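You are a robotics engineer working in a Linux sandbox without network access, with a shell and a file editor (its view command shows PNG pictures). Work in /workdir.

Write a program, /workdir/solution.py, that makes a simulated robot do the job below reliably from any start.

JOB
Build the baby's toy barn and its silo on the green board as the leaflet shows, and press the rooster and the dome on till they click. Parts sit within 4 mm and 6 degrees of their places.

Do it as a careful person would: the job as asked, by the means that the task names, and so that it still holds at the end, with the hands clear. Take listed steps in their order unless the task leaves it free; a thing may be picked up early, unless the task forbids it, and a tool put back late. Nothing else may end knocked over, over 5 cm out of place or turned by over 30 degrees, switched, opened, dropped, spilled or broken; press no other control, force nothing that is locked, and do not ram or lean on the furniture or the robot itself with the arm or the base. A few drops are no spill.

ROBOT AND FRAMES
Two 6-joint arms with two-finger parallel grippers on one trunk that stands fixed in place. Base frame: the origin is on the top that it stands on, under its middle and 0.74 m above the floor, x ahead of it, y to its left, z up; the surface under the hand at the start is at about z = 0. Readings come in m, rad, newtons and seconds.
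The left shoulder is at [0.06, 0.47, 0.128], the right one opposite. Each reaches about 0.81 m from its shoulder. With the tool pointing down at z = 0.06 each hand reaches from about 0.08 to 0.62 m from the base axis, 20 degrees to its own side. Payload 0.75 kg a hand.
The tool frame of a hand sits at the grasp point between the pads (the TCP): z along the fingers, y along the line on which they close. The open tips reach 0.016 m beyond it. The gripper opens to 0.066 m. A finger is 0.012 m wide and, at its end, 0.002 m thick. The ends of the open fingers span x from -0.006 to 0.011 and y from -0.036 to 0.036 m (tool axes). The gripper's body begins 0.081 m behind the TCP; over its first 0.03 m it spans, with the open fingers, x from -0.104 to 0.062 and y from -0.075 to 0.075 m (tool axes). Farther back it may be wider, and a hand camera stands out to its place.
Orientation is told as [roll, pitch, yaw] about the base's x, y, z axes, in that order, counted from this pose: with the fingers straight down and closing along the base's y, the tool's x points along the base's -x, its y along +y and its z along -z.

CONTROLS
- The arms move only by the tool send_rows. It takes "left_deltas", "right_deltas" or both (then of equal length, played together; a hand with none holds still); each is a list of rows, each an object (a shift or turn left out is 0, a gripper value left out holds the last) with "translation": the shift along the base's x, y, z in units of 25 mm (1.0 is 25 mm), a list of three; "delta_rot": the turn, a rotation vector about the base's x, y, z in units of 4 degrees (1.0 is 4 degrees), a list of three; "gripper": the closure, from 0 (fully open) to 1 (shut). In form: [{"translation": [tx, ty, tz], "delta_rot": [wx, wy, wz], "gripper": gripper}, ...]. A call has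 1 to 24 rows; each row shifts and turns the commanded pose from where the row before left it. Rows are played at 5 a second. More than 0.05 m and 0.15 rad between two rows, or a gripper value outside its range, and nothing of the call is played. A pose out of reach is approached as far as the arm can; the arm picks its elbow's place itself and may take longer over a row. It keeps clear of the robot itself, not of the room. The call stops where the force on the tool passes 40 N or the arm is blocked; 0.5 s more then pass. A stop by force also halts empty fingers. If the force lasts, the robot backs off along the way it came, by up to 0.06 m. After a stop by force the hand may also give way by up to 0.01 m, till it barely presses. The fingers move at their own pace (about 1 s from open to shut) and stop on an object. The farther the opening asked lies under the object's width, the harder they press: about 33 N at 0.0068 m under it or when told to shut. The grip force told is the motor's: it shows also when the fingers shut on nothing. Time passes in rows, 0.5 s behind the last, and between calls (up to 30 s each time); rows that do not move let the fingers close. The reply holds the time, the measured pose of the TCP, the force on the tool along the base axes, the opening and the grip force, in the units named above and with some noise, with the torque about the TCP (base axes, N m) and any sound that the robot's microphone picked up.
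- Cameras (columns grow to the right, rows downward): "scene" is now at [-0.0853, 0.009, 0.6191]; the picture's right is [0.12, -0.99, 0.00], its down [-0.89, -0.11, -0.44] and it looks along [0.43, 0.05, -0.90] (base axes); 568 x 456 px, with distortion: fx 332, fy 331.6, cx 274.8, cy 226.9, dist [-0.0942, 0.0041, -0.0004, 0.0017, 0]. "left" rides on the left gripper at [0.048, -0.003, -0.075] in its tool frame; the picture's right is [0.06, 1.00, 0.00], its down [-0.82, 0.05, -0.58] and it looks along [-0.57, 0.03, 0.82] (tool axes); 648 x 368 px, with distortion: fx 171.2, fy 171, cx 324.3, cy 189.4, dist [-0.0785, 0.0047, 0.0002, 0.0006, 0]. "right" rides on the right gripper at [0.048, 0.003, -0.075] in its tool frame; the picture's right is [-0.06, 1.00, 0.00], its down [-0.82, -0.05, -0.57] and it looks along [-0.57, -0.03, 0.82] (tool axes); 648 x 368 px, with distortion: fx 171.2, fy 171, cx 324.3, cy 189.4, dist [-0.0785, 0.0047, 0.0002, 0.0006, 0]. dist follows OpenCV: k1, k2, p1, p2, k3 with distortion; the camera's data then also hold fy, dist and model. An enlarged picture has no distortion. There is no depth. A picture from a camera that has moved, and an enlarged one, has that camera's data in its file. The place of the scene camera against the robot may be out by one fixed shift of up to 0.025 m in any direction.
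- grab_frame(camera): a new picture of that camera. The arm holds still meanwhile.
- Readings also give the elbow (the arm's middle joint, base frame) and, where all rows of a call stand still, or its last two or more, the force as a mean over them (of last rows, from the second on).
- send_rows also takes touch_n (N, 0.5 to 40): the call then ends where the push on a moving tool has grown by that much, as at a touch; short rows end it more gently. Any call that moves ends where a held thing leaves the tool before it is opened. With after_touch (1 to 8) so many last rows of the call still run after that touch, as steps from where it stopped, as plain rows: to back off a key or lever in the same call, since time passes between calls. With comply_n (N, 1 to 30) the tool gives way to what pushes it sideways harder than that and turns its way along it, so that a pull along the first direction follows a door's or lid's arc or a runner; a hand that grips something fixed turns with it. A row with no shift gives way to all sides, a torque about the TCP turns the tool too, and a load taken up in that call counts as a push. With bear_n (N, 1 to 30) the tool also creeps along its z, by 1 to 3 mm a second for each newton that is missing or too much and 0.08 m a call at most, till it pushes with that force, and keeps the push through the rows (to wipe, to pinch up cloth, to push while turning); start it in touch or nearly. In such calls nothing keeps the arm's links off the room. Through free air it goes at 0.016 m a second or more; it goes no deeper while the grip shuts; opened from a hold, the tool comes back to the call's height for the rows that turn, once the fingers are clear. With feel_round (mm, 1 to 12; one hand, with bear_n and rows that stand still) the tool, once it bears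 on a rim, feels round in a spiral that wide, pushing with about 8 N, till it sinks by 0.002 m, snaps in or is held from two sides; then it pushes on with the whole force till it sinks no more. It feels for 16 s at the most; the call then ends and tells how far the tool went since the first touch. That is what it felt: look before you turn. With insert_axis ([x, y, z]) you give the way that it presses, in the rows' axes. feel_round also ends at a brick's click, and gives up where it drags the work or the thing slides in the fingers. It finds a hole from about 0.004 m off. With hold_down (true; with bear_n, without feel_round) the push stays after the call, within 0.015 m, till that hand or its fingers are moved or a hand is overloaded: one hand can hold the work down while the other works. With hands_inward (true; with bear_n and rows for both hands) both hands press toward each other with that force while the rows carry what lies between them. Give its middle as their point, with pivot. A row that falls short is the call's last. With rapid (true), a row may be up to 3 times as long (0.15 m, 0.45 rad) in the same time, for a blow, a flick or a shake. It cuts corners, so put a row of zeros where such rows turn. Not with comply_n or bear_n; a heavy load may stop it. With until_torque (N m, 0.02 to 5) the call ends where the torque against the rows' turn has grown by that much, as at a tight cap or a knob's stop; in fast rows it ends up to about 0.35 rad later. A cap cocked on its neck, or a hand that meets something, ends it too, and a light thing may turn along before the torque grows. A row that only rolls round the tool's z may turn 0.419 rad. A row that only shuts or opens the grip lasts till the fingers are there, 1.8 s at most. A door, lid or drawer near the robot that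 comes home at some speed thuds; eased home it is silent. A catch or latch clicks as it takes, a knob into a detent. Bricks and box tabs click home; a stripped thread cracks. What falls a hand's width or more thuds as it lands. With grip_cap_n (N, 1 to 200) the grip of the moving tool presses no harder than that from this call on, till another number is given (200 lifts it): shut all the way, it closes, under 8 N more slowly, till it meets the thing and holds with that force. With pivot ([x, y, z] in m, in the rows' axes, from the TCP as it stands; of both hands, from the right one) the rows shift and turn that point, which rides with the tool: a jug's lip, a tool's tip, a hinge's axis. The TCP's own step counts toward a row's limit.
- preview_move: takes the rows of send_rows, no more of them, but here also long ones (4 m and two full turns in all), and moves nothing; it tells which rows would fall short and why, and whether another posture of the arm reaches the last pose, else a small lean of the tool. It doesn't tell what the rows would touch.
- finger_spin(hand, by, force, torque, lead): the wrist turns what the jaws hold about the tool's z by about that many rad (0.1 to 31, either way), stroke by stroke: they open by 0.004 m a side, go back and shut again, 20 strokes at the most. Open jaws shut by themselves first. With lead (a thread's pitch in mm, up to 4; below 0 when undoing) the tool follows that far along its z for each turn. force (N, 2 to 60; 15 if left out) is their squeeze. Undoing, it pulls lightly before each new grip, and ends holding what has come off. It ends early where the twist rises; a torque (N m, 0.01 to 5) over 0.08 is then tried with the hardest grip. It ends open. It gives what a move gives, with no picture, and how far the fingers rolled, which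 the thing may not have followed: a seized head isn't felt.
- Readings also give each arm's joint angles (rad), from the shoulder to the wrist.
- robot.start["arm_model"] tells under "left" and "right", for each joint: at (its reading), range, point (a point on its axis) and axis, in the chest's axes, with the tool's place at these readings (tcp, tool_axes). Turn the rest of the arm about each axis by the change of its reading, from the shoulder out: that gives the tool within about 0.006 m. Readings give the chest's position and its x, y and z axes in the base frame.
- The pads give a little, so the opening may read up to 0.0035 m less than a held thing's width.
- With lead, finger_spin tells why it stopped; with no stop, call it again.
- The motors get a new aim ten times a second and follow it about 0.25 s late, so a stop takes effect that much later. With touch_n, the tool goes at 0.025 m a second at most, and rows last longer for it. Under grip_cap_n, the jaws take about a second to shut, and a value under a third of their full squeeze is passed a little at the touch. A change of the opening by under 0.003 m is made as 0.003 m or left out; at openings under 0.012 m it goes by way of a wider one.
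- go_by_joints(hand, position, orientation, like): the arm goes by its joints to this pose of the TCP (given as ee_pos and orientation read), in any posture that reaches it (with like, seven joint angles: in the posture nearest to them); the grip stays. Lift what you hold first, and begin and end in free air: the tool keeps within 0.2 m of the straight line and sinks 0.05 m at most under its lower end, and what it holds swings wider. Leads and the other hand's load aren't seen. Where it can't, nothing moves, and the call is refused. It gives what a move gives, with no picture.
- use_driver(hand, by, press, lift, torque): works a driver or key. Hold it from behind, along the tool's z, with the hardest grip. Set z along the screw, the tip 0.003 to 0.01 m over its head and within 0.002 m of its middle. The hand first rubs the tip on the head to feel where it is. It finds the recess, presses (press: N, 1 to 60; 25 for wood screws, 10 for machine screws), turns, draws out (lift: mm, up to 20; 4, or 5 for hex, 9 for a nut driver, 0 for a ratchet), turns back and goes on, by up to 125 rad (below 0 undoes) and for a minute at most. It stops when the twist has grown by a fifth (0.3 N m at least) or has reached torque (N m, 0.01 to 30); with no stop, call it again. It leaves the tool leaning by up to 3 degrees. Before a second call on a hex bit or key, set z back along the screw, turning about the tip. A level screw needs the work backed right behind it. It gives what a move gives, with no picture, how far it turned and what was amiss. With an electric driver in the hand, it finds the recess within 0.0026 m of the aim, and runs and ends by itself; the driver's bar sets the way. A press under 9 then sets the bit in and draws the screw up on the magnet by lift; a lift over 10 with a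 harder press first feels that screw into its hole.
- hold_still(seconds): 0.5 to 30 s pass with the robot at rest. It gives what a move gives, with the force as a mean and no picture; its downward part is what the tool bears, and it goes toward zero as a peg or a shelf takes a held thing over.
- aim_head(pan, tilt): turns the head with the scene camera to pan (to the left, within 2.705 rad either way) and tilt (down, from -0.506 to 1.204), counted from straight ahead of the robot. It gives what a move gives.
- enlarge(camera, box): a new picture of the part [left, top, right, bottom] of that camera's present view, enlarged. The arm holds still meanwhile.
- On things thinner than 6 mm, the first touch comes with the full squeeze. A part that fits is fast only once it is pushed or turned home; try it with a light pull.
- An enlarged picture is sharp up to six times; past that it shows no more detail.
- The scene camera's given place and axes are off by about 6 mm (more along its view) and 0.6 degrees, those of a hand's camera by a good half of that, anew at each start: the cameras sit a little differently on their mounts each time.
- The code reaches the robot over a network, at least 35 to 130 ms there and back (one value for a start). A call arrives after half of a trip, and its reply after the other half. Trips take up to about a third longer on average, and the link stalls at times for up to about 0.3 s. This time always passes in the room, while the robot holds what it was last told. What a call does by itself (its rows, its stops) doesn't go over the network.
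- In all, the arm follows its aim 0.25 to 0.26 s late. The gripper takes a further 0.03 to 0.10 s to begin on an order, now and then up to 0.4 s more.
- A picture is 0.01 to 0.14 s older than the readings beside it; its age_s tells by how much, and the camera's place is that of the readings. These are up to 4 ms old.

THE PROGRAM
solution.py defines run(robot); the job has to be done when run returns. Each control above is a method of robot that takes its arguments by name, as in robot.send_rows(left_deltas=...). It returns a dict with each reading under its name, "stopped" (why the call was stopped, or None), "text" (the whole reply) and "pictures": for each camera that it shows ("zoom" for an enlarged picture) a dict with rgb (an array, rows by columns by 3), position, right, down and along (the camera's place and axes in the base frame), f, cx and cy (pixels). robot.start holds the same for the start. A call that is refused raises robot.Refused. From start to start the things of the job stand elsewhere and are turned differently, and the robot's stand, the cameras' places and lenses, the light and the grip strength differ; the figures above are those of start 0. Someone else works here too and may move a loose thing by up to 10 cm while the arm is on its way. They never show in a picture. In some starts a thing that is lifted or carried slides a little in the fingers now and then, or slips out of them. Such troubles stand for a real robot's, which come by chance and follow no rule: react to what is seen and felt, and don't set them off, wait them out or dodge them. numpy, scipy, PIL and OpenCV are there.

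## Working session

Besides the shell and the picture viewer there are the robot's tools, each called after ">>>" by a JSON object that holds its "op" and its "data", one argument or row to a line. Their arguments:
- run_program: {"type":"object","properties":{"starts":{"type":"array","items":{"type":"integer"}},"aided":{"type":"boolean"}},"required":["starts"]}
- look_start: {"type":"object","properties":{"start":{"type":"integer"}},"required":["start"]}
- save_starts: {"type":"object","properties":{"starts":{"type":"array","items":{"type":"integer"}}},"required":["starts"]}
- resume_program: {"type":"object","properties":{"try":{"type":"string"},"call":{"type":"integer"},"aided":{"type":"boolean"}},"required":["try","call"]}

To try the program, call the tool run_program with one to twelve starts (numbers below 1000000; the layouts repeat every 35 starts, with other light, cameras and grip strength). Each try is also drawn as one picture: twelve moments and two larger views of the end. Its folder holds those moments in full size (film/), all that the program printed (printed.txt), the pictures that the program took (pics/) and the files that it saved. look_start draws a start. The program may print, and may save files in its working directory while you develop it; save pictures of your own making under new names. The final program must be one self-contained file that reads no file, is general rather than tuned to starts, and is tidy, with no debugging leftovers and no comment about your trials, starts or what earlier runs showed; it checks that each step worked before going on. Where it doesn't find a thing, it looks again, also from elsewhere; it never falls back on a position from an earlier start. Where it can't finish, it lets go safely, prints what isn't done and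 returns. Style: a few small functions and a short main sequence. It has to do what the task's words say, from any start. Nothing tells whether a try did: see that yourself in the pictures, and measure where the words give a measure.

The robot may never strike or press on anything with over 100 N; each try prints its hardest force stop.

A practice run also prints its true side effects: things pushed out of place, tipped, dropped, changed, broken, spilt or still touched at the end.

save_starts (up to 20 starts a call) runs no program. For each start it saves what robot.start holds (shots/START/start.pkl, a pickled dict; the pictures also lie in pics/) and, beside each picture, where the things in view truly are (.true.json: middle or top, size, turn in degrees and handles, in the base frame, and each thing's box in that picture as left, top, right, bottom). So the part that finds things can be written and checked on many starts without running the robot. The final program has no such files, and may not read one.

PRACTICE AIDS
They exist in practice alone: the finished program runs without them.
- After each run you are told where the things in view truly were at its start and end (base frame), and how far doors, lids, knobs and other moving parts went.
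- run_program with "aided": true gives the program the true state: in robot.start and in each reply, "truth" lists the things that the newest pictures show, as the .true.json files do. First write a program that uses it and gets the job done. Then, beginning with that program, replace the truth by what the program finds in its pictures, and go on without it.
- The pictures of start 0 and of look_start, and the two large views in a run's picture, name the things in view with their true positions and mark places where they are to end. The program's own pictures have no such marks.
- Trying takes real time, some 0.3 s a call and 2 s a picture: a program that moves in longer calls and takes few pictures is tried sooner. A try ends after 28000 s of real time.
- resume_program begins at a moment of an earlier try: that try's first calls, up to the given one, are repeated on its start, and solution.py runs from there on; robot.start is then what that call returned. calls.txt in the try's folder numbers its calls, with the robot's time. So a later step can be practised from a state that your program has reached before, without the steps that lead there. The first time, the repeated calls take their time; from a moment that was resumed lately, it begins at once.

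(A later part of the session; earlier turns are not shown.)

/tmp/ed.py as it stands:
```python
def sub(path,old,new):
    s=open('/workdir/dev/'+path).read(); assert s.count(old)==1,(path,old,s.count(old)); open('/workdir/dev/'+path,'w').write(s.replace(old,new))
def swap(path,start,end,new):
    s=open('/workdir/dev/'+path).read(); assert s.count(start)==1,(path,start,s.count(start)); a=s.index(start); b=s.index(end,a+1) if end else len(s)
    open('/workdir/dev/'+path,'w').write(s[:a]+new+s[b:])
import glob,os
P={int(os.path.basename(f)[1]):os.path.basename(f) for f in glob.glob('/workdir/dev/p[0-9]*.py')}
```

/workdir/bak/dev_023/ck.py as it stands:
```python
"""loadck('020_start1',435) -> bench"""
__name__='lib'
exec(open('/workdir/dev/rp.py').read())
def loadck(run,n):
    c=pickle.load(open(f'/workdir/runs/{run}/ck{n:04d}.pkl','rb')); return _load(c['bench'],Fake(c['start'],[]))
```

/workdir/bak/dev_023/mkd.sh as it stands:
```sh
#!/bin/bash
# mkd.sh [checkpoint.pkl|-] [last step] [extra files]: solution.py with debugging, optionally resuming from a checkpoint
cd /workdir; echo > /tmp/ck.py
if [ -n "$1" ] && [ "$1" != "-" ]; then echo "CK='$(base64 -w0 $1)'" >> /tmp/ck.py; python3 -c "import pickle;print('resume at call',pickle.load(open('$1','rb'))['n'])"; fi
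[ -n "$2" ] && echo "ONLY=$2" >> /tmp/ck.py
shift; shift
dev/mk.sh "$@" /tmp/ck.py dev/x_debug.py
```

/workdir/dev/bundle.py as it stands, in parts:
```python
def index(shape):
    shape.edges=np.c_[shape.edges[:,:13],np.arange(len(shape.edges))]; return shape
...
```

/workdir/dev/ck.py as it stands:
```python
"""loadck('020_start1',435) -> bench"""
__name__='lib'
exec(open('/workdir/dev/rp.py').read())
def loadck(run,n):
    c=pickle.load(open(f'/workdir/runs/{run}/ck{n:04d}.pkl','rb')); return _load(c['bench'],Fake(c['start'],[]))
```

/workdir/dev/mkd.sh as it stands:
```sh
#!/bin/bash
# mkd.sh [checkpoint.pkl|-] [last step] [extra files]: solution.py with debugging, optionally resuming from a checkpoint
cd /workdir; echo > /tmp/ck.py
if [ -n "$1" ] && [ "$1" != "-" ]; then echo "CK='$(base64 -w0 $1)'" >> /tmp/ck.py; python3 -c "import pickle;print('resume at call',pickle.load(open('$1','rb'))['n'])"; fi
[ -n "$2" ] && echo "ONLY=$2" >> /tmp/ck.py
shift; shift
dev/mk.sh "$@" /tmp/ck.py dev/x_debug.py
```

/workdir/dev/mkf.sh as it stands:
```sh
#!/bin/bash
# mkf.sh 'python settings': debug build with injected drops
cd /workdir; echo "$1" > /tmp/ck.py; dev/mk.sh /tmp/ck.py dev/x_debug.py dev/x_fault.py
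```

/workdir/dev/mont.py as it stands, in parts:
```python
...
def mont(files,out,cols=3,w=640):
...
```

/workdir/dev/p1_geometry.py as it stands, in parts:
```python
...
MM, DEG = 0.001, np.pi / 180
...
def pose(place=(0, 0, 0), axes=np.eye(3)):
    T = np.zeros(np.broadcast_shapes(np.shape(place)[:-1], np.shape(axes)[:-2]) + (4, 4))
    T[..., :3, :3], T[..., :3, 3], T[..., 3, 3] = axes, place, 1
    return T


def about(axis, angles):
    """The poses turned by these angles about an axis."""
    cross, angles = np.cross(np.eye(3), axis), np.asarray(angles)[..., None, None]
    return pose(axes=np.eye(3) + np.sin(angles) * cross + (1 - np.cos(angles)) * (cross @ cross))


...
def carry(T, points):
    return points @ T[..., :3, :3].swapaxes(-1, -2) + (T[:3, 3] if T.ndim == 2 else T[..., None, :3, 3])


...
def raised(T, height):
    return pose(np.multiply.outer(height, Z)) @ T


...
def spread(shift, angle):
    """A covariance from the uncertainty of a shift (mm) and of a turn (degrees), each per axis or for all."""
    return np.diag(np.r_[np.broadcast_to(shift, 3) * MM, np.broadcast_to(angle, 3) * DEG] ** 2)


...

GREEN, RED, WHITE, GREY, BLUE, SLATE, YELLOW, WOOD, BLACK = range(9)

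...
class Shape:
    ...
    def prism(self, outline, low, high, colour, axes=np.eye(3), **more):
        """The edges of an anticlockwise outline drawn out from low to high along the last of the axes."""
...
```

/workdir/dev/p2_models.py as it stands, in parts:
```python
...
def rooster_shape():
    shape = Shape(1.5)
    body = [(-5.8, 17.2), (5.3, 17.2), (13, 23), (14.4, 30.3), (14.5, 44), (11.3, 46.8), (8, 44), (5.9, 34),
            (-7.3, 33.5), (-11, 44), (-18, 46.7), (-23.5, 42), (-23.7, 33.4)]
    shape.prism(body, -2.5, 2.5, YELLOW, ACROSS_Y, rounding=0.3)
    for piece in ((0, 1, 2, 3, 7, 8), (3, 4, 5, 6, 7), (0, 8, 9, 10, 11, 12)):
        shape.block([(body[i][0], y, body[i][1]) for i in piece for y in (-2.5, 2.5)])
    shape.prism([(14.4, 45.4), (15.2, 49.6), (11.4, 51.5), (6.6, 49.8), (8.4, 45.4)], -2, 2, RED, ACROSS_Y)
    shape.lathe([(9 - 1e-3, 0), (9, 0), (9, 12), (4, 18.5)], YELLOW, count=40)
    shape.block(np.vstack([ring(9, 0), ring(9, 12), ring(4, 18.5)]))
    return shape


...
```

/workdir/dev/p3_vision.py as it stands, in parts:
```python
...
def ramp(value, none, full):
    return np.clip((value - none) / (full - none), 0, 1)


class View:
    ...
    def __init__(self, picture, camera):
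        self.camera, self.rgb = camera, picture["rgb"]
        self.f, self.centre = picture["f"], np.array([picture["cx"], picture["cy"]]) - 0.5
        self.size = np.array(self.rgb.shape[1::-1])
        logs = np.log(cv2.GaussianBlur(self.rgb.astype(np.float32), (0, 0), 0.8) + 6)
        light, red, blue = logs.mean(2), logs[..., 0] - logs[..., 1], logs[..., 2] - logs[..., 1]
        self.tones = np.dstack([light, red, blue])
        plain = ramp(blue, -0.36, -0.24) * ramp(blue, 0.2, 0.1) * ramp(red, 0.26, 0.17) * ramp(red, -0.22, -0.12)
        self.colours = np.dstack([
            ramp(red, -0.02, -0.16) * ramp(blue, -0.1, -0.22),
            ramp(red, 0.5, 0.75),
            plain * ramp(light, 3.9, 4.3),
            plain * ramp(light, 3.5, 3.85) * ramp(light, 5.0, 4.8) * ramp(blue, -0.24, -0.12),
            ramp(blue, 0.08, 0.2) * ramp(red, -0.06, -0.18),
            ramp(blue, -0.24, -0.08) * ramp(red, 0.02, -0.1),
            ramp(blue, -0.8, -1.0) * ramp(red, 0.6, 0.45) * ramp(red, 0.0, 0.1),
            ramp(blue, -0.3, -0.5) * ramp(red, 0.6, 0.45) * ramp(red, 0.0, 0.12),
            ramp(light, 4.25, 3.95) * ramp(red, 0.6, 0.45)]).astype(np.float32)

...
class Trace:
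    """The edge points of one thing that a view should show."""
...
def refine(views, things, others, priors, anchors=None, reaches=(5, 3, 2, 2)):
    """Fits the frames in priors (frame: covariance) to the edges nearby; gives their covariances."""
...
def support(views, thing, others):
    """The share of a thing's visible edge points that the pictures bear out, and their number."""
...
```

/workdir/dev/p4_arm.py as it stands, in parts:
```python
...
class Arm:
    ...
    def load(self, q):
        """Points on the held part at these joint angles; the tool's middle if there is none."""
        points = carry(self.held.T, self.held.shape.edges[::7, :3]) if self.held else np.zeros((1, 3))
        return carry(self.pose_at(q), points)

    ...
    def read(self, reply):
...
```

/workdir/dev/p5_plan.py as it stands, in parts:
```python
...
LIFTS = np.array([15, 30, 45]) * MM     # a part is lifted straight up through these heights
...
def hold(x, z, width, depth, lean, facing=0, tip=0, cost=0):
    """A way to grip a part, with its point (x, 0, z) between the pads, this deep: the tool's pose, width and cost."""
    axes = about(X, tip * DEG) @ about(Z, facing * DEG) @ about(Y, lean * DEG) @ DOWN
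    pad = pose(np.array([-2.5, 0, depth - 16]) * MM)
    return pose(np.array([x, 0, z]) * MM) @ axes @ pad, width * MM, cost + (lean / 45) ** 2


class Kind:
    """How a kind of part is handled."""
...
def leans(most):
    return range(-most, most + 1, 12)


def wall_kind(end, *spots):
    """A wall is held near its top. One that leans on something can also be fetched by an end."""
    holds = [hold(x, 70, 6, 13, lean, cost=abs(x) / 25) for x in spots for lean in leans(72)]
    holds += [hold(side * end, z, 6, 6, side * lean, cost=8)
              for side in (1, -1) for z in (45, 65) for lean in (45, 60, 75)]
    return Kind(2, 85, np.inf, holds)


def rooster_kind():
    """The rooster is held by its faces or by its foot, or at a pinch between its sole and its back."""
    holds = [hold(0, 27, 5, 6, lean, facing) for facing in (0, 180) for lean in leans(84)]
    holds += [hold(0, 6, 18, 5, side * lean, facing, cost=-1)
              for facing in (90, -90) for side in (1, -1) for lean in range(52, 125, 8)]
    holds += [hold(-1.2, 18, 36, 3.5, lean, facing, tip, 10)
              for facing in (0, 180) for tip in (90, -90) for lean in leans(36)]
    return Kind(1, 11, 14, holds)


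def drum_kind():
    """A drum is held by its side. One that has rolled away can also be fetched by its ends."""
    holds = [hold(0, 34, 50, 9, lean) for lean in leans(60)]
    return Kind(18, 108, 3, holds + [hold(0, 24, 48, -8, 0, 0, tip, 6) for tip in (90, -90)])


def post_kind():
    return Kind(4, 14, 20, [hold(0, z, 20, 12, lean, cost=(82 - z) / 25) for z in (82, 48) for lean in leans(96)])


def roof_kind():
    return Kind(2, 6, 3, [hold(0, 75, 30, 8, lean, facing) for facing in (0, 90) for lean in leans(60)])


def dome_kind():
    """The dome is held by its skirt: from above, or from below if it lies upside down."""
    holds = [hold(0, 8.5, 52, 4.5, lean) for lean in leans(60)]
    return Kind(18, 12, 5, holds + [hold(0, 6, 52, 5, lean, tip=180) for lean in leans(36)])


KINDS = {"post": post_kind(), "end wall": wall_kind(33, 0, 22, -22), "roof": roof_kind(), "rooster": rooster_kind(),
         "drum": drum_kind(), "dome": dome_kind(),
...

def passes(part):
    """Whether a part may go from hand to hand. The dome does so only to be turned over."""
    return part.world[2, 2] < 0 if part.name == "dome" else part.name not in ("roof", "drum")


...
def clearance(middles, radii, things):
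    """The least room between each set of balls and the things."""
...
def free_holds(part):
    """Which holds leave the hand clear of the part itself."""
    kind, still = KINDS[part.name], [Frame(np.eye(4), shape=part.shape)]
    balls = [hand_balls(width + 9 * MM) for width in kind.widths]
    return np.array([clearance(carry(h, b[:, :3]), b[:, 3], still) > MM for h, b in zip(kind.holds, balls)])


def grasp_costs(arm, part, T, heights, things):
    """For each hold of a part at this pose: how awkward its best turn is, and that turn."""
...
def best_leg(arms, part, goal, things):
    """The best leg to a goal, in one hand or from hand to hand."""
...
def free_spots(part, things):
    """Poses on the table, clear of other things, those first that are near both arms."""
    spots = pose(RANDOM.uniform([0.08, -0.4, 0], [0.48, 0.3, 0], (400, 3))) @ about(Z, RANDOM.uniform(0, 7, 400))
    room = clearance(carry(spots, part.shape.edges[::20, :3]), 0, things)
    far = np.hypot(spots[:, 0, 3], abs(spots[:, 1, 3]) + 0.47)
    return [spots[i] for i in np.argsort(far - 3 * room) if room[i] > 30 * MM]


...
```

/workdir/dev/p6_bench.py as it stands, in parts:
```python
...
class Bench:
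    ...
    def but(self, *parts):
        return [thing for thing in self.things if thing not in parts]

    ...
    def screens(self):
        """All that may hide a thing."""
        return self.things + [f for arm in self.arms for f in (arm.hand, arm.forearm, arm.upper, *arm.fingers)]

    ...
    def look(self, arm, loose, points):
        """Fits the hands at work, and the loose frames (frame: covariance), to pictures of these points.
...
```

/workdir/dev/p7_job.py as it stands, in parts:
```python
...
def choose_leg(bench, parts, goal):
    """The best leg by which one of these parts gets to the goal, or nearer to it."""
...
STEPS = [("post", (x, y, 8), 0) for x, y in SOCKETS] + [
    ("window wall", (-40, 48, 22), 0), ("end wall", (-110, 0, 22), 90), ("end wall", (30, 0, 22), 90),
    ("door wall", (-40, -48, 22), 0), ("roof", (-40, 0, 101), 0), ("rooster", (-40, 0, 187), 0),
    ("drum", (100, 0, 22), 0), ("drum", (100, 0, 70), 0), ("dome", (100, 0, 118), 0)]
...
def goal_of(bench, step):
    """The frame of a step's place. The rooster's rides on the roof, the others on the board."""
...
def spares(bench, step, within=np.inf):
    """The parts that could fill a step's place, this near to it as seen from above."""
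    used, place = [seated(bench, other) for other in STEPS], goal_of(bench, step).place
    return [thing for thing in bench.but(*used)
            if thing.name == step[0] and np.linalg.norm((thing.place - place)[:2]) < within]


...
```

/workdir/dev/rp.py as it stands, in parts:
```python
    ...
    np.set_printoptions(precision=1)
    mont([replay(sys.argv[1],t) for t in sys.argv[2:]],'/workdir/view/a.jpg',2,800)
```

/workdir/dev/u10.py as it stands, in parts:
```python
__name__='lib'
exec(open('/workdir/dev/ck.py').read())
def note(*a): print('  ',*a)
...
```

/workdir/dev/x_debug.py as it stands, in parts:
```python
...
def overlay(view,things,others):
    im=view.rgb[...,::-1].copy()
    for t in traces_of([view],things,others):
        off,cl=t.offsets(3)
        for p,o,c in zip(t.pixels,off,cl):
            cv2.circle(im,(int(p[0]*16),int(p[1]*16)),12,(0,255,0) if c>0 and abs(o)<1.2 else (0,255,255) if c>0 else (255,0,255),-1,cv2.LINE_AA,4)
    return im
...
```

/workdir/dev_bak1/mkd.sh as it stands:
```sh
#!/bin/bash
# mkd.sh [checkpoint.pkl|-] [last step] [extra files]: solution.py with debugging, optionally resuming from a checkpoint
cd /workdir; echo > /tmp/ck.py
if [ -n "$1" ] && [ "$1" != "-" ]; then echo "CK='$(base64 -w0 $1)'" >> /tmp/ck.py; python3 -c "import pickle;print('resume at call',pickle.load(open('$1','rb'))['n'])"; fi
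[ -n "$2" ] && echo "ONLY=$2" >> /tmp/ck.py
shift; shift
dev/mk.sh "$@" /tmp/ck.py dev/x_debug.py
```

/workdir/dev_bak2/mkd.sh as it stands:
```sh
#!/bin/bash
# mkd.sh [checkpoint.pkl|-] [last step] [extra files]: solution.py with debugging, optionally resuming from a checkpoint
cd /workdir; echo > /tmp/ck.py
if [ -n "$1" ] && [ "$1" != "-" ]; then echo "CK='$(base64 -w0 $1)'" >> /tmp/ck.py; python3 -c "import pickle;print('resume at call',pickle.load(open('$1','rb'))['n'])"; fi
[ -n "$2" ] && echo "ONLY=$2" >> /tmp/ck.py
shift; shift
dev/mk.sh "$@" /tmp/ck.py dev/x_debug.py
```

```bash
cd /workdir && grep -vE 'travel off|settle|miss|  at |sunk|lower' runs/035_start111/log.txt | cut -c1-200 | head -40; dev/mkd.sh runs/034_start107/ck0619.pkl 99
```

```text
==== RECOVER call 251 t0
S001 c265 window wall True [308.8 198.5  17.8] yaw -84.8 up 0.77 pics 1 None
==== STEP 5 window wall call 267 t372
LEG window wall left cost 11.3 spot False axis [ 0.9  0.  -0.5] [-62.4   0.   52.2]
L002 c271 t383 l hand[0.3 -1.2 0.2 0.3 0.1 -0. ] stand[0.1 0.1 -0.3 0.  0. -0. ]0.87/497,0.61/346 windo[0. -0.1 -0.1 0.1 -0.  0. ]0.91/89,0.59/94
L003 c274 t386 l hand[0.3 -0.2 0.3 0. -0. -0.1] stand[-0.  0.  0.1 -0. -0.  0. ]0.88/497,0.52/278 windo[0.2 0.  0.2 0.1 -0. -0. ]0.82/100,0.57/99
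L004 c279 t393 l hand[-0.2 0.3 -0.3 -0.  0.  0. ] windo[-2.  0.1 0.2 -0.2 0. -0.4]0.96/131,0.81/124
HANDOVER direct inf pass 0.6
L005 c284 t407 l hand[-0.2 0.8 -1. -0.2 -0.1 -0.4] windo[4.7 0.1 0.3 -0.1 3.4 -0.1]0.96/272,0.98/121
L006 c288 t411 r hand[2.2 0.4 1.3 0.1 -0.5 0.3] obs[0.8 -0.4 0.6 -0.1 -0.1 -0.1] windo[-0.3 0.  0.4 0. -0. -0. ]0.95/272,0.64/173,0.99/122
L007 c292 t414 r hand[-0.8 0. -0.3 -0.1 -0.3 -0.2] obs[0.2 -0.4 0.2 -0.  0.1 0. ] windo[-0.1 -0. -0.1 -0. -0. -0. ]0.96/259,0.66/183,0.93/122
L008 c299 t426 r hand[0.5 -0. -2. -0.2 0.2 -0. ] windo[-0.2 -0.7 -0.1 0.4 0.  0.1]0.93/266,0.64/168
L009 c304 t435 r hand[-0.  1.1 1.6 -0.6 0.1 0.3] obs[-2.6 -0.5 0.4 -0.1 0.3 0.3] board[0.1 0. -0.1 -0. -0. -0. ]0.92/342,0.90/97,0.93/352 windo[0.2 0.3 0.3 -0.3 0.3 0.1]0.92/184,0.72/167,0.97/158
L010 c313 t445 r hand[0.6 -0.6 1.2 0.1 0.1 -0.2] obs[-0.7 -0.2 -1.7 0.2 0.3 0. ] board[0.1 0.1 0.1 0. 0. 0. ]0.96/179,0.97/118,0.94/352 windo[-0.1 0.2 -0.1 -0.2 -0.1 -0. ]0.93/166,0.66/165,0.98/184 po
L011 c317 t449 r hand[-0.1 -0.2 -0.4 -0.1 -0. -0.1] obs[-0.1 -0.3 -0.4 0.  0.1 -0. ] board[-0.  0.  0.1 0. -0. -0. ]0.96/185,0.96/106,0.93/352 windo[0.  0.1 -0.2 -0.1 -0.  0. ]0.93/164,0.72/164,0.99/1
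L012 c327 t459 r hand[0.2 -0.  0.4 0. -0.  0. ] obs[-0.1 -0.3 -0.7 0.1 0.1 0. ] board[0.1 -0.  0.1 0. -0. -0. ]0.96/190,0.97/100,0.94/350 windo[0. 0. 0. 0. 0. -0.]0.92/153,0.71/161,0.97/193 post[0.1 0
L013 c331 t463 r hand[-0.1 0.1 -0.3 -0.  0.  0. ] obs[-0.1 -0.1 -0.2 0.  0.  0. ] board[-0. 0. -0. 0. -0. 0.]0.94/198,0.95/101,0.94/351 windo[-0.1 0.  0.  0. -0.1 -0. ]0.94/142,0.66/155,0.99/194 post[
L014 c337 t473 r hand[-0.2 0.  0.  0.1 -0.  0.1] obs[0.1 0.1 -0.5 -0.  0.1 0. ] board[0. -0. -0.1 -0. -0. -0. ]0.93/117,0.94/93,0.93/296 windo[0. -0. -0.  0.  0.1 0. ]0.94/135,0.71/147,0.81/205 post[0
L015 c341 t478 r hand[0.1 0.2 -0.3 -0. -0. -0. ] obs[0.  0. -0.2 -0.  0.  0. ] board[0. -0.1 0. -0. -0.  0. ]0.86/90,0.93/84,0.98/253 windo[-0. -0.1 -0.1 0.1 0. -0. ]0.92/118,0.64/118,0.65/188 post[0.
L016 c345 t482 r hand[-0.1 0.1 0.3 0. -0. -0. ] obs[-0.  0.1 -0.1 -0.  0.  0. ] board[0.  0.1 -0.  0.  0. -0. ]0.95/96,0.95/81,0.97/225 windo[-0.1 0.  0.  0. -0.  0. ]0.86/103,0.67/131,0.64/169 post[-
L017 c350 t488 r hand[0. -0.1 0.3 -0.1 0.1 0.1] obs[0.1 0. -0.1 0.  0.  0. ] board[-0.  0. -0.1 -0. -0.  0. ]0.95/154,0.92/170,0.94/280 windo[0.1 -0.1 -0.7 -0.1 -0.1 -0. ]0.90/163,0.70/119,0.60/191
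PLACED window wall [ 0.3 -0.2 -0.8 -0.2 -0.1  0.2]
==== STEP 6 end wall call 350 t488
LEG end wall left cost 1.0 spot False axis [ 0.2  0.  -1. ] [ 1.8  0.  73.5]
L018 c354 t498 l hand[1.7 2.4 3.3 -0.2 -0.5 -0.1] stand[-0.1 -0.1 0.2 0. -0. -0. ]0.89/511,0.85/440 end w[0.3 0.6 -0.  6.2 -0.2 0. ]0.99/169,0.58/116
L019 c357 t501 l hand[0.3 0.5 0.1 0.1 -0.1 0.2] stand[-0.  0.  0.1 -0.  0.  0. ]0.89/484,0.77/428 end w[-0.2 0.3 0.4 0.4 0.3 -0. ]0.98/120,0.70/148
L020 c362 t508 l hand[-0. -0.2 0.4 -0.2 0.3 0. ] end w[0.3 -0.2 0.4 0.1 0.1 -0.2]0.94/126,0.55/119
L021 c367 t517 l hand[0.3 -0.4 -2.2 0.3 -0.  0. ] obs[-0.7 0.3 -0.3 0.  0.1 0.1] board[-0.1 -0.1 0.1 0.  0.  0. ]0.93/155,0.96/333,0.96/68 end w[-0.2 0.1 0.7 -0.1 -0.2 -0.2]0.84/82,0.40/120,0.82/123
L022 c379 t534 l hand[-0.4 -0.2 2.2 -0.3 -0.1 -0.1] obs[-0.9 0. -2.5 -0.2 0.4 -0.1] board[-0.  0.1 -0.  0.1 -0.  0. ]0.94/121,0.93/322,0.91/55 end w[0.2 0.1 -0.3 -0.1 0.1 -0.1]0.94/127,0.43/120,0.83/1
L023 c383 t537 l hand[-0.6 -0.3 0.  0.  0.1 0. ] obs[0.1 0. -0.2 -0.  0.1 -0. ] board[0. 0. 0. 0. 0. -0.]0.94/120,0.95/322,0.93/55 end w[0.1 -0. -0.1 0. -0. -0. ]0.94/126,0.46/120,0.83/136 post[-0.1 -
L024 c396 t550 l hand[0.5 0.2 0. -0. -0.2 -0. ] obs[0.  0.3 -0.7 -0.  0.1 -0. ] board[-0.  0.1 0.  0.  0. -0. ]0.90/126,0.94/330,0.91/55 end w[-0.  0.  0.2 -0.  0.  0.1]0.94/131,0.38/120,0.87/135 post
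L025 c412 t566 l hand[-0.2 -0. -0.2 -0.  0.  0. ] obs[0.1 0. -0.5 -0.  0.1 -0. ] board[-0. -0.1 -0.  0.  0. -0. ]0.93/122,0.95/321,0.93/54 end w[-0.1 0.2 -0.1 -0.1 0. -0. ]0.94/133,0.45/121,0.85/136 p
L026 c416 t570 l hand[0.3 0.  0.2 -0. -0.  0. ] obs[-0. -0. -0.1 -0.  0.  0. ] board[-0.1 -0. -0.  0.  0.  0. ]0.92/118,0.93/301,0.94/53 end w[0.1 -0.1 0.1 0.1 0.  0. ]0.96/129,0.44/113,0.95/146 post[
L027 c428 t581 l hand[-0.1 -0. -0.  0.1 -0. -0. ] obs[-0.  0.1 -0.2 -0.  0. -0. ] board[-0.  0.1 0.  0. -0.  0. ]0.93/137,0.94/303,0.92/53 end w[-0. -0. -0.2 0.  0. -0.1]0.96/129,0.45/117,0.90/143 pos
L028 c432 t585 l hand[0.1 -0.3 0.2 0.1 -0.  0. ] obs[0.  0.3 -0.2 -0.1 0.  0. ] board[0.1 -0.1 -0.1 -0.2 0. -0.1]0.93/131,0.96/254,0.92/53 end w[0.3 -0.  0.7 0. -0.2 0.1]0.96/116,0.43/110,0.99/140 pos
L029 c438 t596 l hand[0.1 0.4 -0.5 -0.1 0.  0. ] obs[0.1 0.1 0.1 -0. -0.  0. ] board[-0. -0. -0.1 0. -0.  0.1]0.95/88,0.95/240,0.93/40 end w[-0.5 -0.1 -0.3 0.1 0. -0. ]0.93/58,0.31/101,0.87/131 post[-
L030 c442 t603 l hand[0.1 0.1 0. -0.1 0.1 -0. ] obs[-0.1 0.1 -0. -0. -0.  0. ] board[0.1 0.  0.  0. -0. -0. ]0.99/74,0.95/131,0.97/32 end w[0.1 0.3 -0.2 -0.2 0.3 0.1]0.92/51,0.40/89,0.92/102 post[-0.3
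L031 c446 t606 l hand[0.2 0.2 0.1 0. -0. -0. ] obs[0.1 0.  0.1 -0.  0. -0. ] board[0.1 0.  0.1 -0.  0.  0. ]0.98/51,0.95/130,1.00/22 end w[-0.2 0.2 -0.3 -0.2 0.1 -0.1]0.88/41,0.40/65,0.97/77 post[0.1 
L032 c451 t612 l hand[0.2 0.1 0.3 -0.1 0.1 -0. ] obs[-0. 0. 0. -0. -0. 0.] board[0. -0. -0. -0.1 0.  0. ]0.98/98,0.94/242,0.96/24 end w[-0.6 -0.4 -0.2 -0.3 0.2 0.1]0.84/86,0.54/84,0.93/113
PLACED end wall [ 1.9  0.6 -0.2 -0.1 -0.2 -0.1]
resume at call 619
2173 solution.py
```

>>> {"op": "resume_program", "data": {
  "try": "034_start107",
  "call": 619,
  "aided": true
}}

```text
start 107: the program ran to its end; ended at 1100 s after 216 calls; force stops 0; side effects: none; picture: runs/036_start107/film.png
truly, at the start (base frame, m): barn board middle [0.263, -0.017, 0.065], turned 179.0 degrees; window wall middle [0.453, 0.163, 0.05], turned -93.0 degrees; end wall middle [0.403, 0.166, 0.05], turned -93.0 degrees; end wall middle [0.353, 0.168, 0.05], turned -93.0 degrees; door wall middle [0.303, 0.171, 0.05], turned -93.0 degrees; corner post middle [0.292, 0.38, 0.055], turned -108.0 degrees; corner post middle [0.345, 0.362, 0.055], turned -108.0 degrees; corner post middle [0.398, 0.345, 0.055], turned -108.0 degrees; corner post middle [0.451, 0.327, 0.055], turned -108.0 degrees; barn roof middle [0.443, -0.378, 0.049], turned -133.0 degrees; silo drum middle [0.195, -0.268, 0.024], turned 41.0 degrees; silo drum middle [0.268, -0.489, 0.024], turned 158.0 degrees; rooster vane middle [0.363, -0.164, 0.006], turned 119.0 degrees; silo dome middle [0.351, -0.579, 0.017], turned -95.0 degrees; slotted stand middle [0.378, 0.167, 0.011], turned -93.0 degrees; barn leaflet middle [0.627, -0.017, 0.133], turned -101.0 degrees
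truly, at the end (base frame, m): barn board middle [0.263, -0.017, 0.065], turned 179.0 degrees; window wall middle [0.303, -0.066, 0.064], turned 179.0 degrees; end wall middle [0.374, -0.019, 0.064], turned -91.0 degrees; end wall middle [0.233, -0.018, 0.064], turned -91.0 degrees; door wall middle [0.304, 0.03, 0.064], turned 179.0 degrees; corner post middle [0.233, -0.065, 0.058], turned 179.0 degrees; corner post middle [0.234, 0.031, 0.058], turned -1.0 degrees; corner post middle [0.374, 0.029, 0.058], turned 0.0 degrees; corner post middle [0.373, -0.067, 0.058], turned -1.0 degrees; barn roof middle [0.304, -0.018, 0.149], turned 179.0 degrees; silo drum middle [0.163, -0.015, 0.046], turned -59.0 degrees; silo drum middle [0.163, -0.015, 0.094], turned 62.0 degrees; rooster vane middle [0.306, -0.018, 0.214], turned 179.0 degrees; silo dome middle [0.163, -0.016, 0.135], turned -34.0 degrees; post holder middle [0.37, 0.354, 0.01], turned -108.0 degrees
Done: the barn and its silo stand, and the rooster and the dome have clicked.
```

```bash
cd /workdir; cat > dev/sup.py <<'E'
import glob,re,sys,numpy as np,collections
res=collections.defaultdict(list)
for pat in sys.argv[1:]:
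  for d in sorted(glob.glob('runs/'+pat+'*')):
    for l in open(d+'/log.txt'):
        if l.startswith('L') and l[1].isdigit():
            ms=list(re.finditer(r' (roost|post|windo|end w|door |roof|drum|dome|board|stand|holde)\[(.*?)\]([\d./,]+)',l))
            for m in ms[:2]:
                v=np.array([x.split('/') for x in m.group(3).split(',')],float); n=v[:,1].sum()
                res[m.group(1)].append(((v[:,0]@v[:,1])/max(n,1),n,d[5:],l[:4],m.group(3)))
for k,v in res.items():
    s=np.array([x[0] for x in v if x[1]>15]); print(k,len(s),np.percentile(s,[0.5,2,5,25,50]).round(2),'few points:',sum(x[1]<=15 for x in v))
    if k in('roost','dome','drum'):
        for x in sorted(x for x in v if x[1]>15 and '034_start107' not in x)[:8]: print('     %.2f'%x[0],*x[2:])
E
python3 dev/sup.py 026 028 034 036
```

```text
board 3694 [0.73 0.79 0.83 0.9  0.93] few points: 10
holde 289 [0.81 0.85 0.89 0.96 0.99] few points: 0
post 1270 [0.71 0.74 0.78 0.86 0.92] few points: 0
stand 282 [0.75 0.77 0.79 0.87 0.9 ] few points: 0
windo 493 [0.43 0.55 0.61 0.74 0.81] few points: 0
end w 930 [0.59 0.63 0.67 0.77 0.82] few points: 0
door  503 [0.56 0.63 0.66 0.76 0.83] few points: 19
roof 279 [0.68 0.71 0.73 0.79 0.84] few points: 0
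roost 481 [0.19 0.22 0.51 0.65 0.73] few points: 0
     0.44 026_start70 L124 0.00/0,0.22/179,0.76/123
     0.47 026_start70 L125 0.00/0,0.31/162,0.68/126
     0.47 034_start108 L122 0.70/27,0.23/137,0.68/133
     0.48 026_start65 L121 0.00/0,0.33/127,0.60/156
     0.49 034_start108 L123 1.00/20,0.22/147,0.72/130
     0.50 026_start54 L117 0.55/183,0.44/167
     0.50 026_start70 L122 0.00/0,0.31/176,0.79/117
     0.51 028_start71 L137 0.70/156,0.41/160,0.41/135
drum 792 [0.64 0.71 0.75 0.83 0.87] few points: 0
     0.52 034_start108 L139 0.54/166,0.50/141
     0.56 028_start79 L146 1.00/5,0.55/157
     0.57 034_start108 L138 0.53/166,0.61/151
     0.62 028_start74 L134 0.77/170,0.45/154
     0.64 028_start79 L145 0.87/38,0.59/156
     0.65 034_start105 L139 0.50/42,0.69/156
     0.65 026_start70 L144 0.43/21,0.68/161
     0.65 034_start105 L140 0.55/40,0.68/160
dome 323 [0.79 0.83 0.86 0.92 0.96] few points: 0
     0.76 034_start100 L159 0.77/39,0.75/59
     0.79 026_start65 L154 0.00/0,0.79/53
     0.79 034_start108 L150 0.00/0,0.79/77
     0.80 026_start65 L153 0.00/0,0.80/50
     0.80 034_start100 L158 0.67/39,0.88/68
     0.80 028_start74 L145 0.66/35,0.87/76
     0.82 026_start54 L148 0.84/19,0.82/82
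     0.83 034_start109 L164 0.55/29,0.84/77,0.96/54
```

```bash
cd /workdir && cat > dev/u11.py <<'E'
__name__='lib'
exec(open('/workdir/dev/ck.py').read())
CASES=[('026_start70','L124'),('034_start108','L122'),('026_start65','L121'),('026_start54','L117'),('028_start71','L137'),('034_start107','L129')]
ims=[]
for run,tag in CASES:
    b,pics=load(run,tag); arm,fs,cs,points=b.args
    for a in b.arms: a.gripped=a.held and a.held.T
    b.denies=lambda *a: False
    views=b.look(arm,dict(zip(fs,cs)),points); r=[f for f in fs if f.name=='rooster'][0]
    for v in views:
        s,n=support([v],r,b.screens())
        if n>60 and s<0.6:
            t=Trace(v,r,b.screens()); lo=np.maximum(t.pixels.min(0)-25,0).astype(int); hi=(t.pixels.max(0)+25).astype(int)
            k=330/max(hi-lo); im=overlay(v,[r],b.screens(),k)[int(lo[1]*k):int(hi[1]*k),int(lo[0]*k):int(hi[0]*k)]
            im=np.pad(im,((0,340-im.shape[0]),(0,340-im.shape[1]),(0,0))); cv2.putText(im,f'{run[9:]} {s:.2f}',(3,16),0,.6,(0,255,255),1); ims.append(im[...,::-1])
            u,w=np.clip(np.rint(t.pixels-3*t.normals),0,v.size-1).astype(int).T; print(run,tag,'%.2f'%s,'light,red,blue 10/50/90:',np.percentile(v.tones[w,u],[10,50,90],axis=0).T.round(2).tolist())
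mont(ims,'/workdir/view/a.jpg',4,400)
E
timeout 400 python3 dev/u11.py
```

```text
026_start70 L124 0.20 light,red,blue 10/50/90: [[2.9, 3.97, 4.49], [0.21, 0.4, 0.73], [-0.95, -0.65, -0.09]]
034_start108 L122 0.22 light,red,blue 10/50/90: [[2.85, 3.94, 4.36], [0.17, 0.42, 0.93], [-0.91, -0.54, -0.1]]
026_start65 L121 0.45 light,red,blue 10/50/90: [[3.39, 4.07, 4.64], [0.22, 0.31, 0.79], [-1.37, -0.77, -0.08]]
026_start65 L121 0.51 light,red,blue 10/50/90: [[3.94, 4.59, 4.88], [0.17, 0.19, 0.29], [-1.27, -0.84, -0.4]]
026_start54 L117 0.52 light,red,blue 10/50/90: [[3.77, 4.46, 4.69], [0.07, 0.35, 1.07], [-1.55, -0.52, -0.06]]
026_start54 L117 0.47 light,red,blue 10/50/90: [[3.47, 4.42, 4.77], [0.22, 0.53, 0.98], [-1.23, -0.65, -0.1]]
028_start71 L137 0.35 light,red,blue 10/50/90: [[3.55, 4.45, 4.8], [0.23, 0.41, 0.77], [-1.14, -0.61, -0.09]]
028_start71 L137 0.41 light,red,blue 10/50/90: [[3.42, 4.04, 4.43], [0.19, 0.26, 0.48], [-1.38, -0.78, -0.4]]
034_start107 L129 0.47 light,red,blue 10/50/90: [[3.75, 4.44, 4.93], [0.21, 0.25, 0.69], [-1.54, -0.82, -0.28]]
```

View /workdir/view/a.jpg

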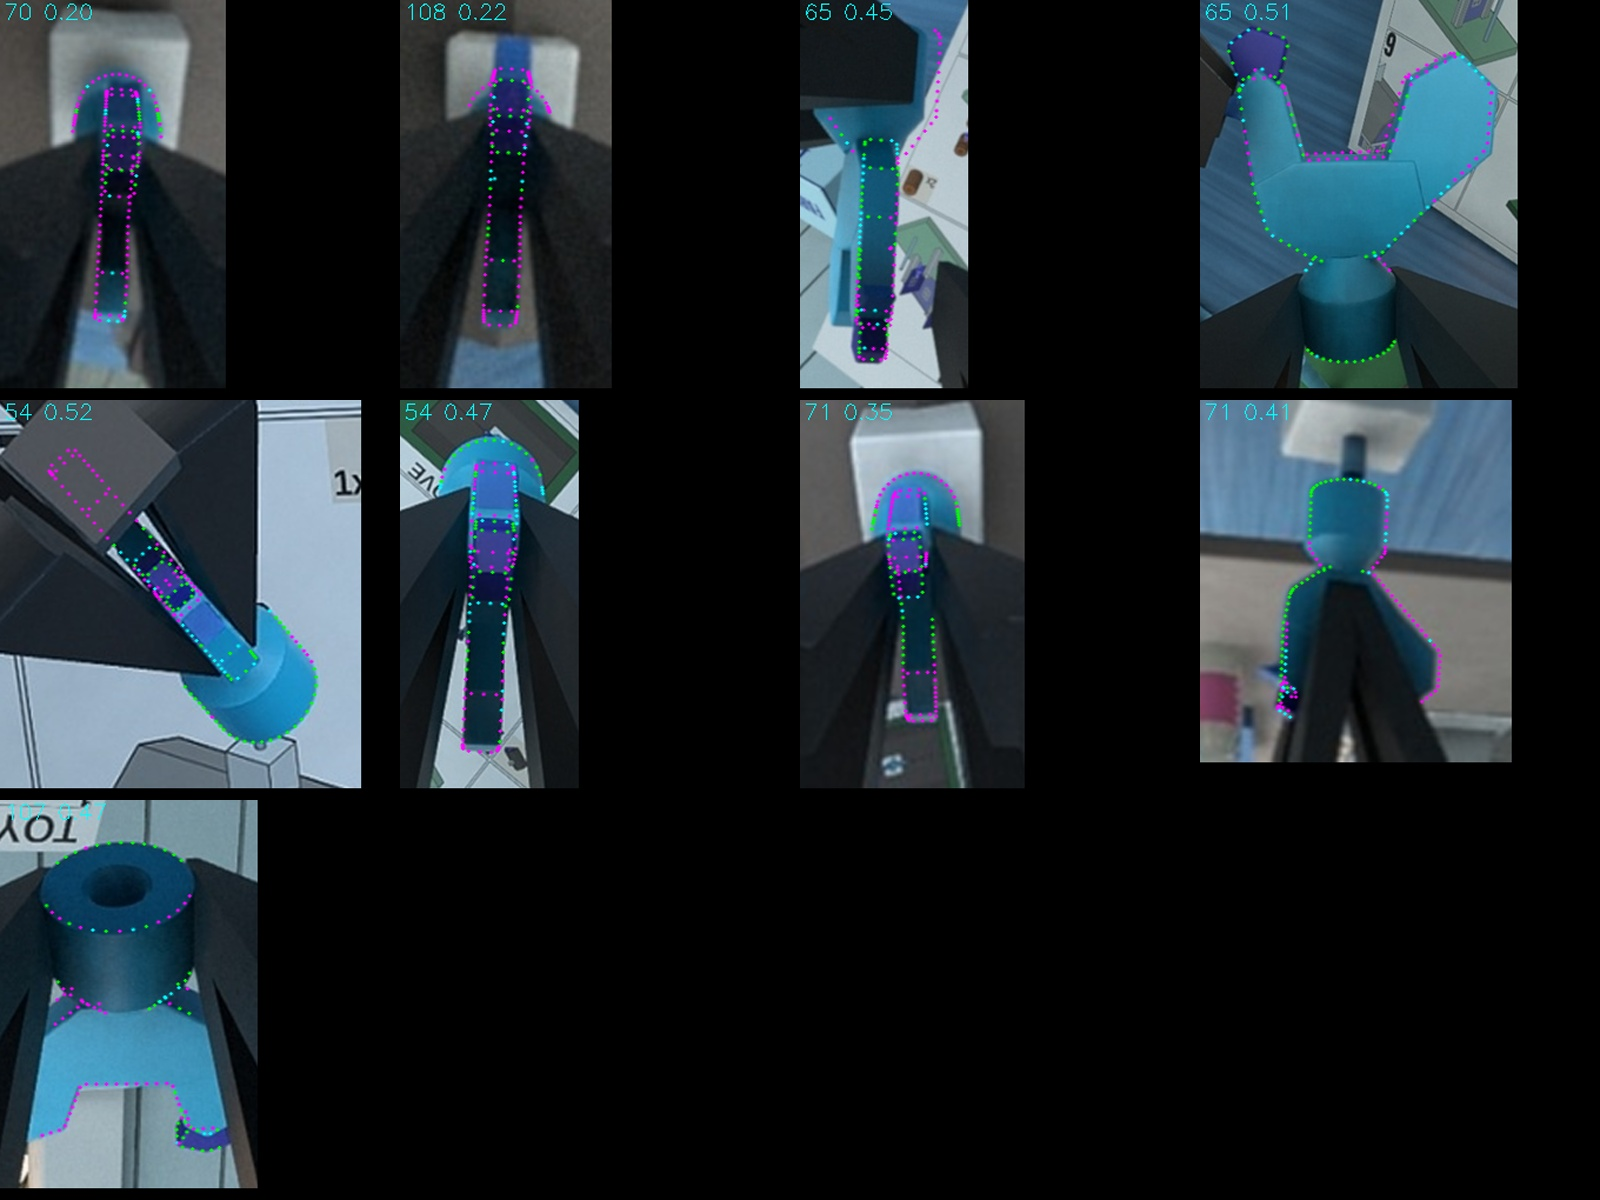

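```bash
cd /workdir && cat > dev/u12.py <<'E'
__name__='lib'
exec(open('/workdir/dev/ck.py').read())
import re
cases=[]
for d in sorted(glob.glob('runs/026_*')+glob.glob('runs/028_*')+glob.glob('runs/034_*')):
    if '107' in d: continue
    tags=[l[:4] for l in open(d+'/log.txt') if l[0]=='L' and l[1].isdigit() and ' roost[' in l and ' door ' not in l]
    cases+=[(d[5:],t,i) for i,t in enumerate(tags) if i in(0,3,4,7,9)]
out=[]
for run,tag,i in cases:
    b,pics=load(run,tag); arm,fs,cs,points=b.args
    for a in b.arms: a.gripped=a.held and a.held.T
    b.denies=lambda *a: False; b.seek=lambda *a: None
    views=b.look(arm,dict(zip(fs,cs)),points); r=[f for f in fs if f.name=='rooster'][0]
    out.append((b,views,r,i))
def trial(name,f):
    true,false=[],[]
    for b,views,r,i in out:
        for v in views:
            if not hasattr(v,'y0'): v.y0=v.colours[...,YELLOW].copy()
            v.colours[...,YELLOW]=f(v.y0,*np.moveaxis(v.tones,-1,0))
        true.append(support(views,r,b.screens())[0])
        if i==0:
            T=r.T
            for d in ((25,25,0),(-25,25,0),(25,-25,0),(-25,-25,0)):
                r.T=pose(np.array(d)*MM)@T; refine(views,[r],b.screens(),{r:spread(2,2)}); s,n=support(views,r,b.screens())
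                if n>30: false.append(s)
            r.T=T
    print(name,'true',np.percentile(true,[0,3,10,50]).round(2),'false',np.percentile(false,[50,90,97,100]).round(2),flush=True)
trial('old',lambda y,l,r,b:y)
trial('ratio',lambda y,l,r,b:np.maximum(y,ramp(b+2*r,-0.1,-0.25)*ramp(b,-0.4,-0.55)*ramp(r,0,0.1)))
trial('one',lambda y,l,r,b:ramp(b+1.2*r,-0.25,-0.45)*ramp(r,0,0.1))
trial('two',lambda y,l,r,b:ramp(b+1.5*r,-0.15,-0.35)*ramp(r,0,0.1))
trial('three',lambda y,l,r,b:ramp(b+1.0*r,-0.3,-0.5)*ramp(r,0,0.1))
trial('wood',lambda y,l,r,b:ramp(b,-0.3,-0.5)*ramp(r,0.8,0.6)*ramp(r,0,0.1))
E
timeout 570 python3 dev/u12.py
```

```text
bash: 11043 Killed                     timeout 570 python3 dev/u12.py
```

```bash
cd /workdir && python3 - <<'E'
s=open('dev/u12.py').read()
a=s.index('out=[]')
s=s[:a]+'''
F={'old':lambda y,l,r,b:y,
'ratio':lambda y,l,r,b:np.maximum(y,ramp(b+2*r,-0.1,-0.25)*ramp(b,-0.4,-0.55)*ramp(r,0,0.1)),
'one':lambda y,l,r,b:ramp(b+1.2*r,-0.25,-0.45)*ramp(r,0,0.1),
'two':lambda y,l,r,b:ramp(b+1.5*r,-0.15,-0.35)*ramp(r,0,0.1),
'three':lambda y,l,r,b:ramp(b+1.0*r,-0.3,-0.5)*ramp(r,0,0.1),
'wood':lambda y,l,r,b:ramp(b,-0.3,-0.5)*ramp(r,0.8,0.6)*ramp(r,0,0.1)}
true={k:[] for k in F}; false={k:[] for k in F}
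for run,tag,i in cases:
    b,pics=load(run,tag); arm,fs,cs,points=b.args
    for a in b.arms: a.gripped=a.held and a.held.T
    b.denies=lambda *a: False; b.seek=lambda *a: None
    views=b.look(arm,dict(zip(fs,cs)),points); r=[f for f in fs if f.name=='rooster'][0]
    for v in views: v.y0=v.colours[...,YELLOW].copy()
    for k,f in F.items():
        for v in views: v.colours[...,YELLOW]=f(v.y0,*np.moveaxis(v.tones,-1,0))
        true[k].append(support(views,r,b.screens())[0])
        if i==0:
            T=r.T
            for d in ((25,25,0),(-25,25,0),(25,-25,0),(-25,-25,0)):
                r.T=pose(np.array(d)*MM)@T; refine(views,[r],b.screens(),{r:spread(2,2)}); s,n=support(views,r,b.screens())
                if n>30: false[k].append(s)
            r.T=T
for k in F: print(k,len(true[k]),'true',np.percentile(true[k],[0,3,10,50]).round(2),'false',np.percentile(false[k],[50,90,97,100]).round(2),flush=True)
'''
open('dev/u12.py','w').write(s)
E
timeout 570 python3 dev/u12.py
```

```text
old 165 true [0.41 0.48 0.54 0.73] false [0.06 0.12 0.16 0.18]
ratio 165 true [0.56 0.6  0.68 0.85] false [0.07 0.14 0.19 0.21]
one 165 true [0.56 0.62 0.69 0.86] false [0.08 0.14 0.17 0.2 ]
two 165 true [0.56 0.63 0.7  0.86] false [0.08 0.14 0.18 0.2 ]
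three 165 true [0.56 0.61 0.69 0.86] false [0.08 0.14 0.18 0.2 ]
wood 165 true [0.58 0.74 0.77 0.9 ] false [0.15 0.26 0.31 0.37]
```

```bash
cd /workdir && python3 - <<'E'
exec(open('/tmp/ed.py').read())
sub(P[1],'GREEN, RED, WHITE, GREY, BLUE, SLATE, YELLOW, WOOD, BLACK = range(9)','GREEN, RED, WHITE, GREY, BLUE, SLATE, YELLOW, GOLD, WOOD, BLACK = range(10)')
sub(P[3],'''ramp(red, 0.0, 0.1),
''','''ramp(red, 0.0, 0.1),
            ramp(blue + 1.5 * red, -0.15, -0.35) * ramp(red, 0.0, 0.1),
''')
sub(P[2],'shape.prism(body, -2.5, 2.5, YELLOW,','shape.prism(body, -2.5, 2.5, GOLD,')
sub(P[2],'(4, 18.5)], YELLOW,','(4, 18.5)], GOLD,')
swap(P[5],'def wall_kind(','def rooster_kind(','''def wall_kind(end, spots, *more):
    """A wall is held near its top. One that leans on something can also be fetched by an end."""
    holds = [hold(x, 70, 6, 13, lean, cost=abs(x) / 25) for x in spots for lean in leans(72)]
    holds += [hold(side * end, z, 6, 6, side * lean, cost=8)
              for side in (1, -1) for z in (45, 65) for lean in (45, 60, 75)]
    return Kind(2, 85, np.inf, holds + list(more))


def door_kind():
    """The door wall can be fetched by its lintel even if it lies flat."""
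    lintel = [hold(0, 71, 26, 2, lean, 0, tip, 10) for tip in (90, -90) for lean in leans(12)]
    return wall_kind(55, (0, 22, -22, 46, -46), *lintel)


''')
swap(P[5],'KINDS = {','\n\ndef passes(','''KINDS = {"post": post_kind(), "end wall": wall_kind(33, (0, 22, -22)), "door wall": door_kind(), "roof": roof_kind(),
         "window wall": wall_kind(55, (0, 22, -22, 46, -46)), "rooster": rooster_kind(), "drum": drum_kind(),
         "dome": dome_kind()}
''')
E
cat > dev/u13.py <<'E'
__name__='lib'
exec(open('/workdir/dev/ck.py').read())
def note(*a): print('  ',*a)
import re
for run in ('034_start101','034_start105'):
    n=[int(l.split()[-2]) for l in open(f'runs/{run}/log.txt') if l.startswith('==== STEP 8')][0]
    b=loadck(run,n); w=spares(b,STEPS[7])[0]; w.parent=None
    for p,yaw in (((.45,.2),30),((.15,.3),200),((.45,.12),100)):
        w.T=pose((*p,0.003))@about(Z,yaw*DEG)@about(X,90*DEG); t=time.time()
        try: choose_leg(b,[w],goal_of(b,STEPS[7]).world)
        except Mishap as m: print(m); b=loadck(run,n); w=spares(b,STEPS[7])[0]; w.parent=None
        print('%.0fs'%(time.time()-t))
E
timeout 500 python3 dev/u13.py; dev/mkf.sh "DROPS={'post':1,'door wall':0,'rooster':1}"
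```

```text
   LEG door wall left cost inf spot False axis [ 0.95  0.   -0.31] [-2.08  0.   73.3 ]
neither arm can get at the door wall
3s
   LEG door wall left cost inf spot False axis [ 0.95  0.   -0.31] [-2.08  0.   73.3 ]
neither arm can get at the door wall
3s
   LEG door wall left cost inf spot False axis [ 0.95  0.   -0.31] [-2.08  0.   73.3 ]
neither arm can get at the door wall
2s
   LEG door wall left cost 12.6 spot False axis [ 0.21 -0.98 -0.  ] [-5.36 13.17 71.  ]
1s
   LEG door wall left cost inf spot False axis [ 0.95  0.   -0.31] [-2.08  0.   73.3 ]
neither arm can get at the door wall
3s
   LEG door wall left cost inf spot False axis [ 0.95  0.   -0.31] [-2.08  0.   73.3 ]
neither arm can get at the door wall
3s
2215 solution.py
```

```bash
cd /workdir && cat > /tmp/t.py <<'E'
__name__='lib'
exec(open('/workdir/dev/ck.py').read())
run='034_start105'
n=[int(l.split()[-2]) for l in open(f'runs/{run}/log.txt') if l.startswith('==== STEP 8')][0]
b=loadck(run,n); w=spares(b,STEPS[7])[0]; w.parent=None
print(free_holds(w)[-6:])
for T in free_spots(w,b.but(w))[:40:8]:
    w.T=raised(T,0.003)@about(X,90*DEG)@pose(-0.042*Z); things=b.but(w)
    print(w.place*1000,'room %.0f'%(1000*clearance(carry(w.world,w.shape.edges[:,:3]),0,things)),[grasp_costs(a,w,w.world,LIFTS,things)[0][-6:] for a in b.arms],best_leg(b.arms,w,goal_of(b,STEPS[7]).world,things).cost)
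E
timeout 500 python3 /tmp/t.py
```

```text
[ True  True  True  True  True  True]
[ 211.95 -103.43    3.  ] room 28 [array([6.72, 7.45,  inf,  inf, 6.54, 6.8 ]), array([6.46, 7.72,  inf,  inf, 6.33, 6.5 ])] 12.328276037397679
[  42.07 -141.8     3.  ] room 33 [array([11.34,   inf,   inf,   inf,   inf,   inf]), array([ inf,  inf,  inf, 6.63, 6.25, 6.46])] 12.259370182267022
[  73.18 -248.63    3.  ] room 60 [array([inf, inf, inf, inf, inf, inf]), array([6.46, 6.25, 6.52, 6.51, 6.25, 6.46])] 12.239082975343527
[ 132.23 -234.34    3.  ] room -3 [array([inf, inf, inf, inf, inf, inf]), array([ 6.46,  7.27,   inf, 23.11,  6.25,  6.46])] 12.28141870251212
[ 217.47 -226.82    3.  ] room 31 [array([inf, inf, inf, inf, inf, inf]), array([  inf, 23.3 ,  7.97,  6.73,  6.25,  6.46])] 12.287259702209758
```

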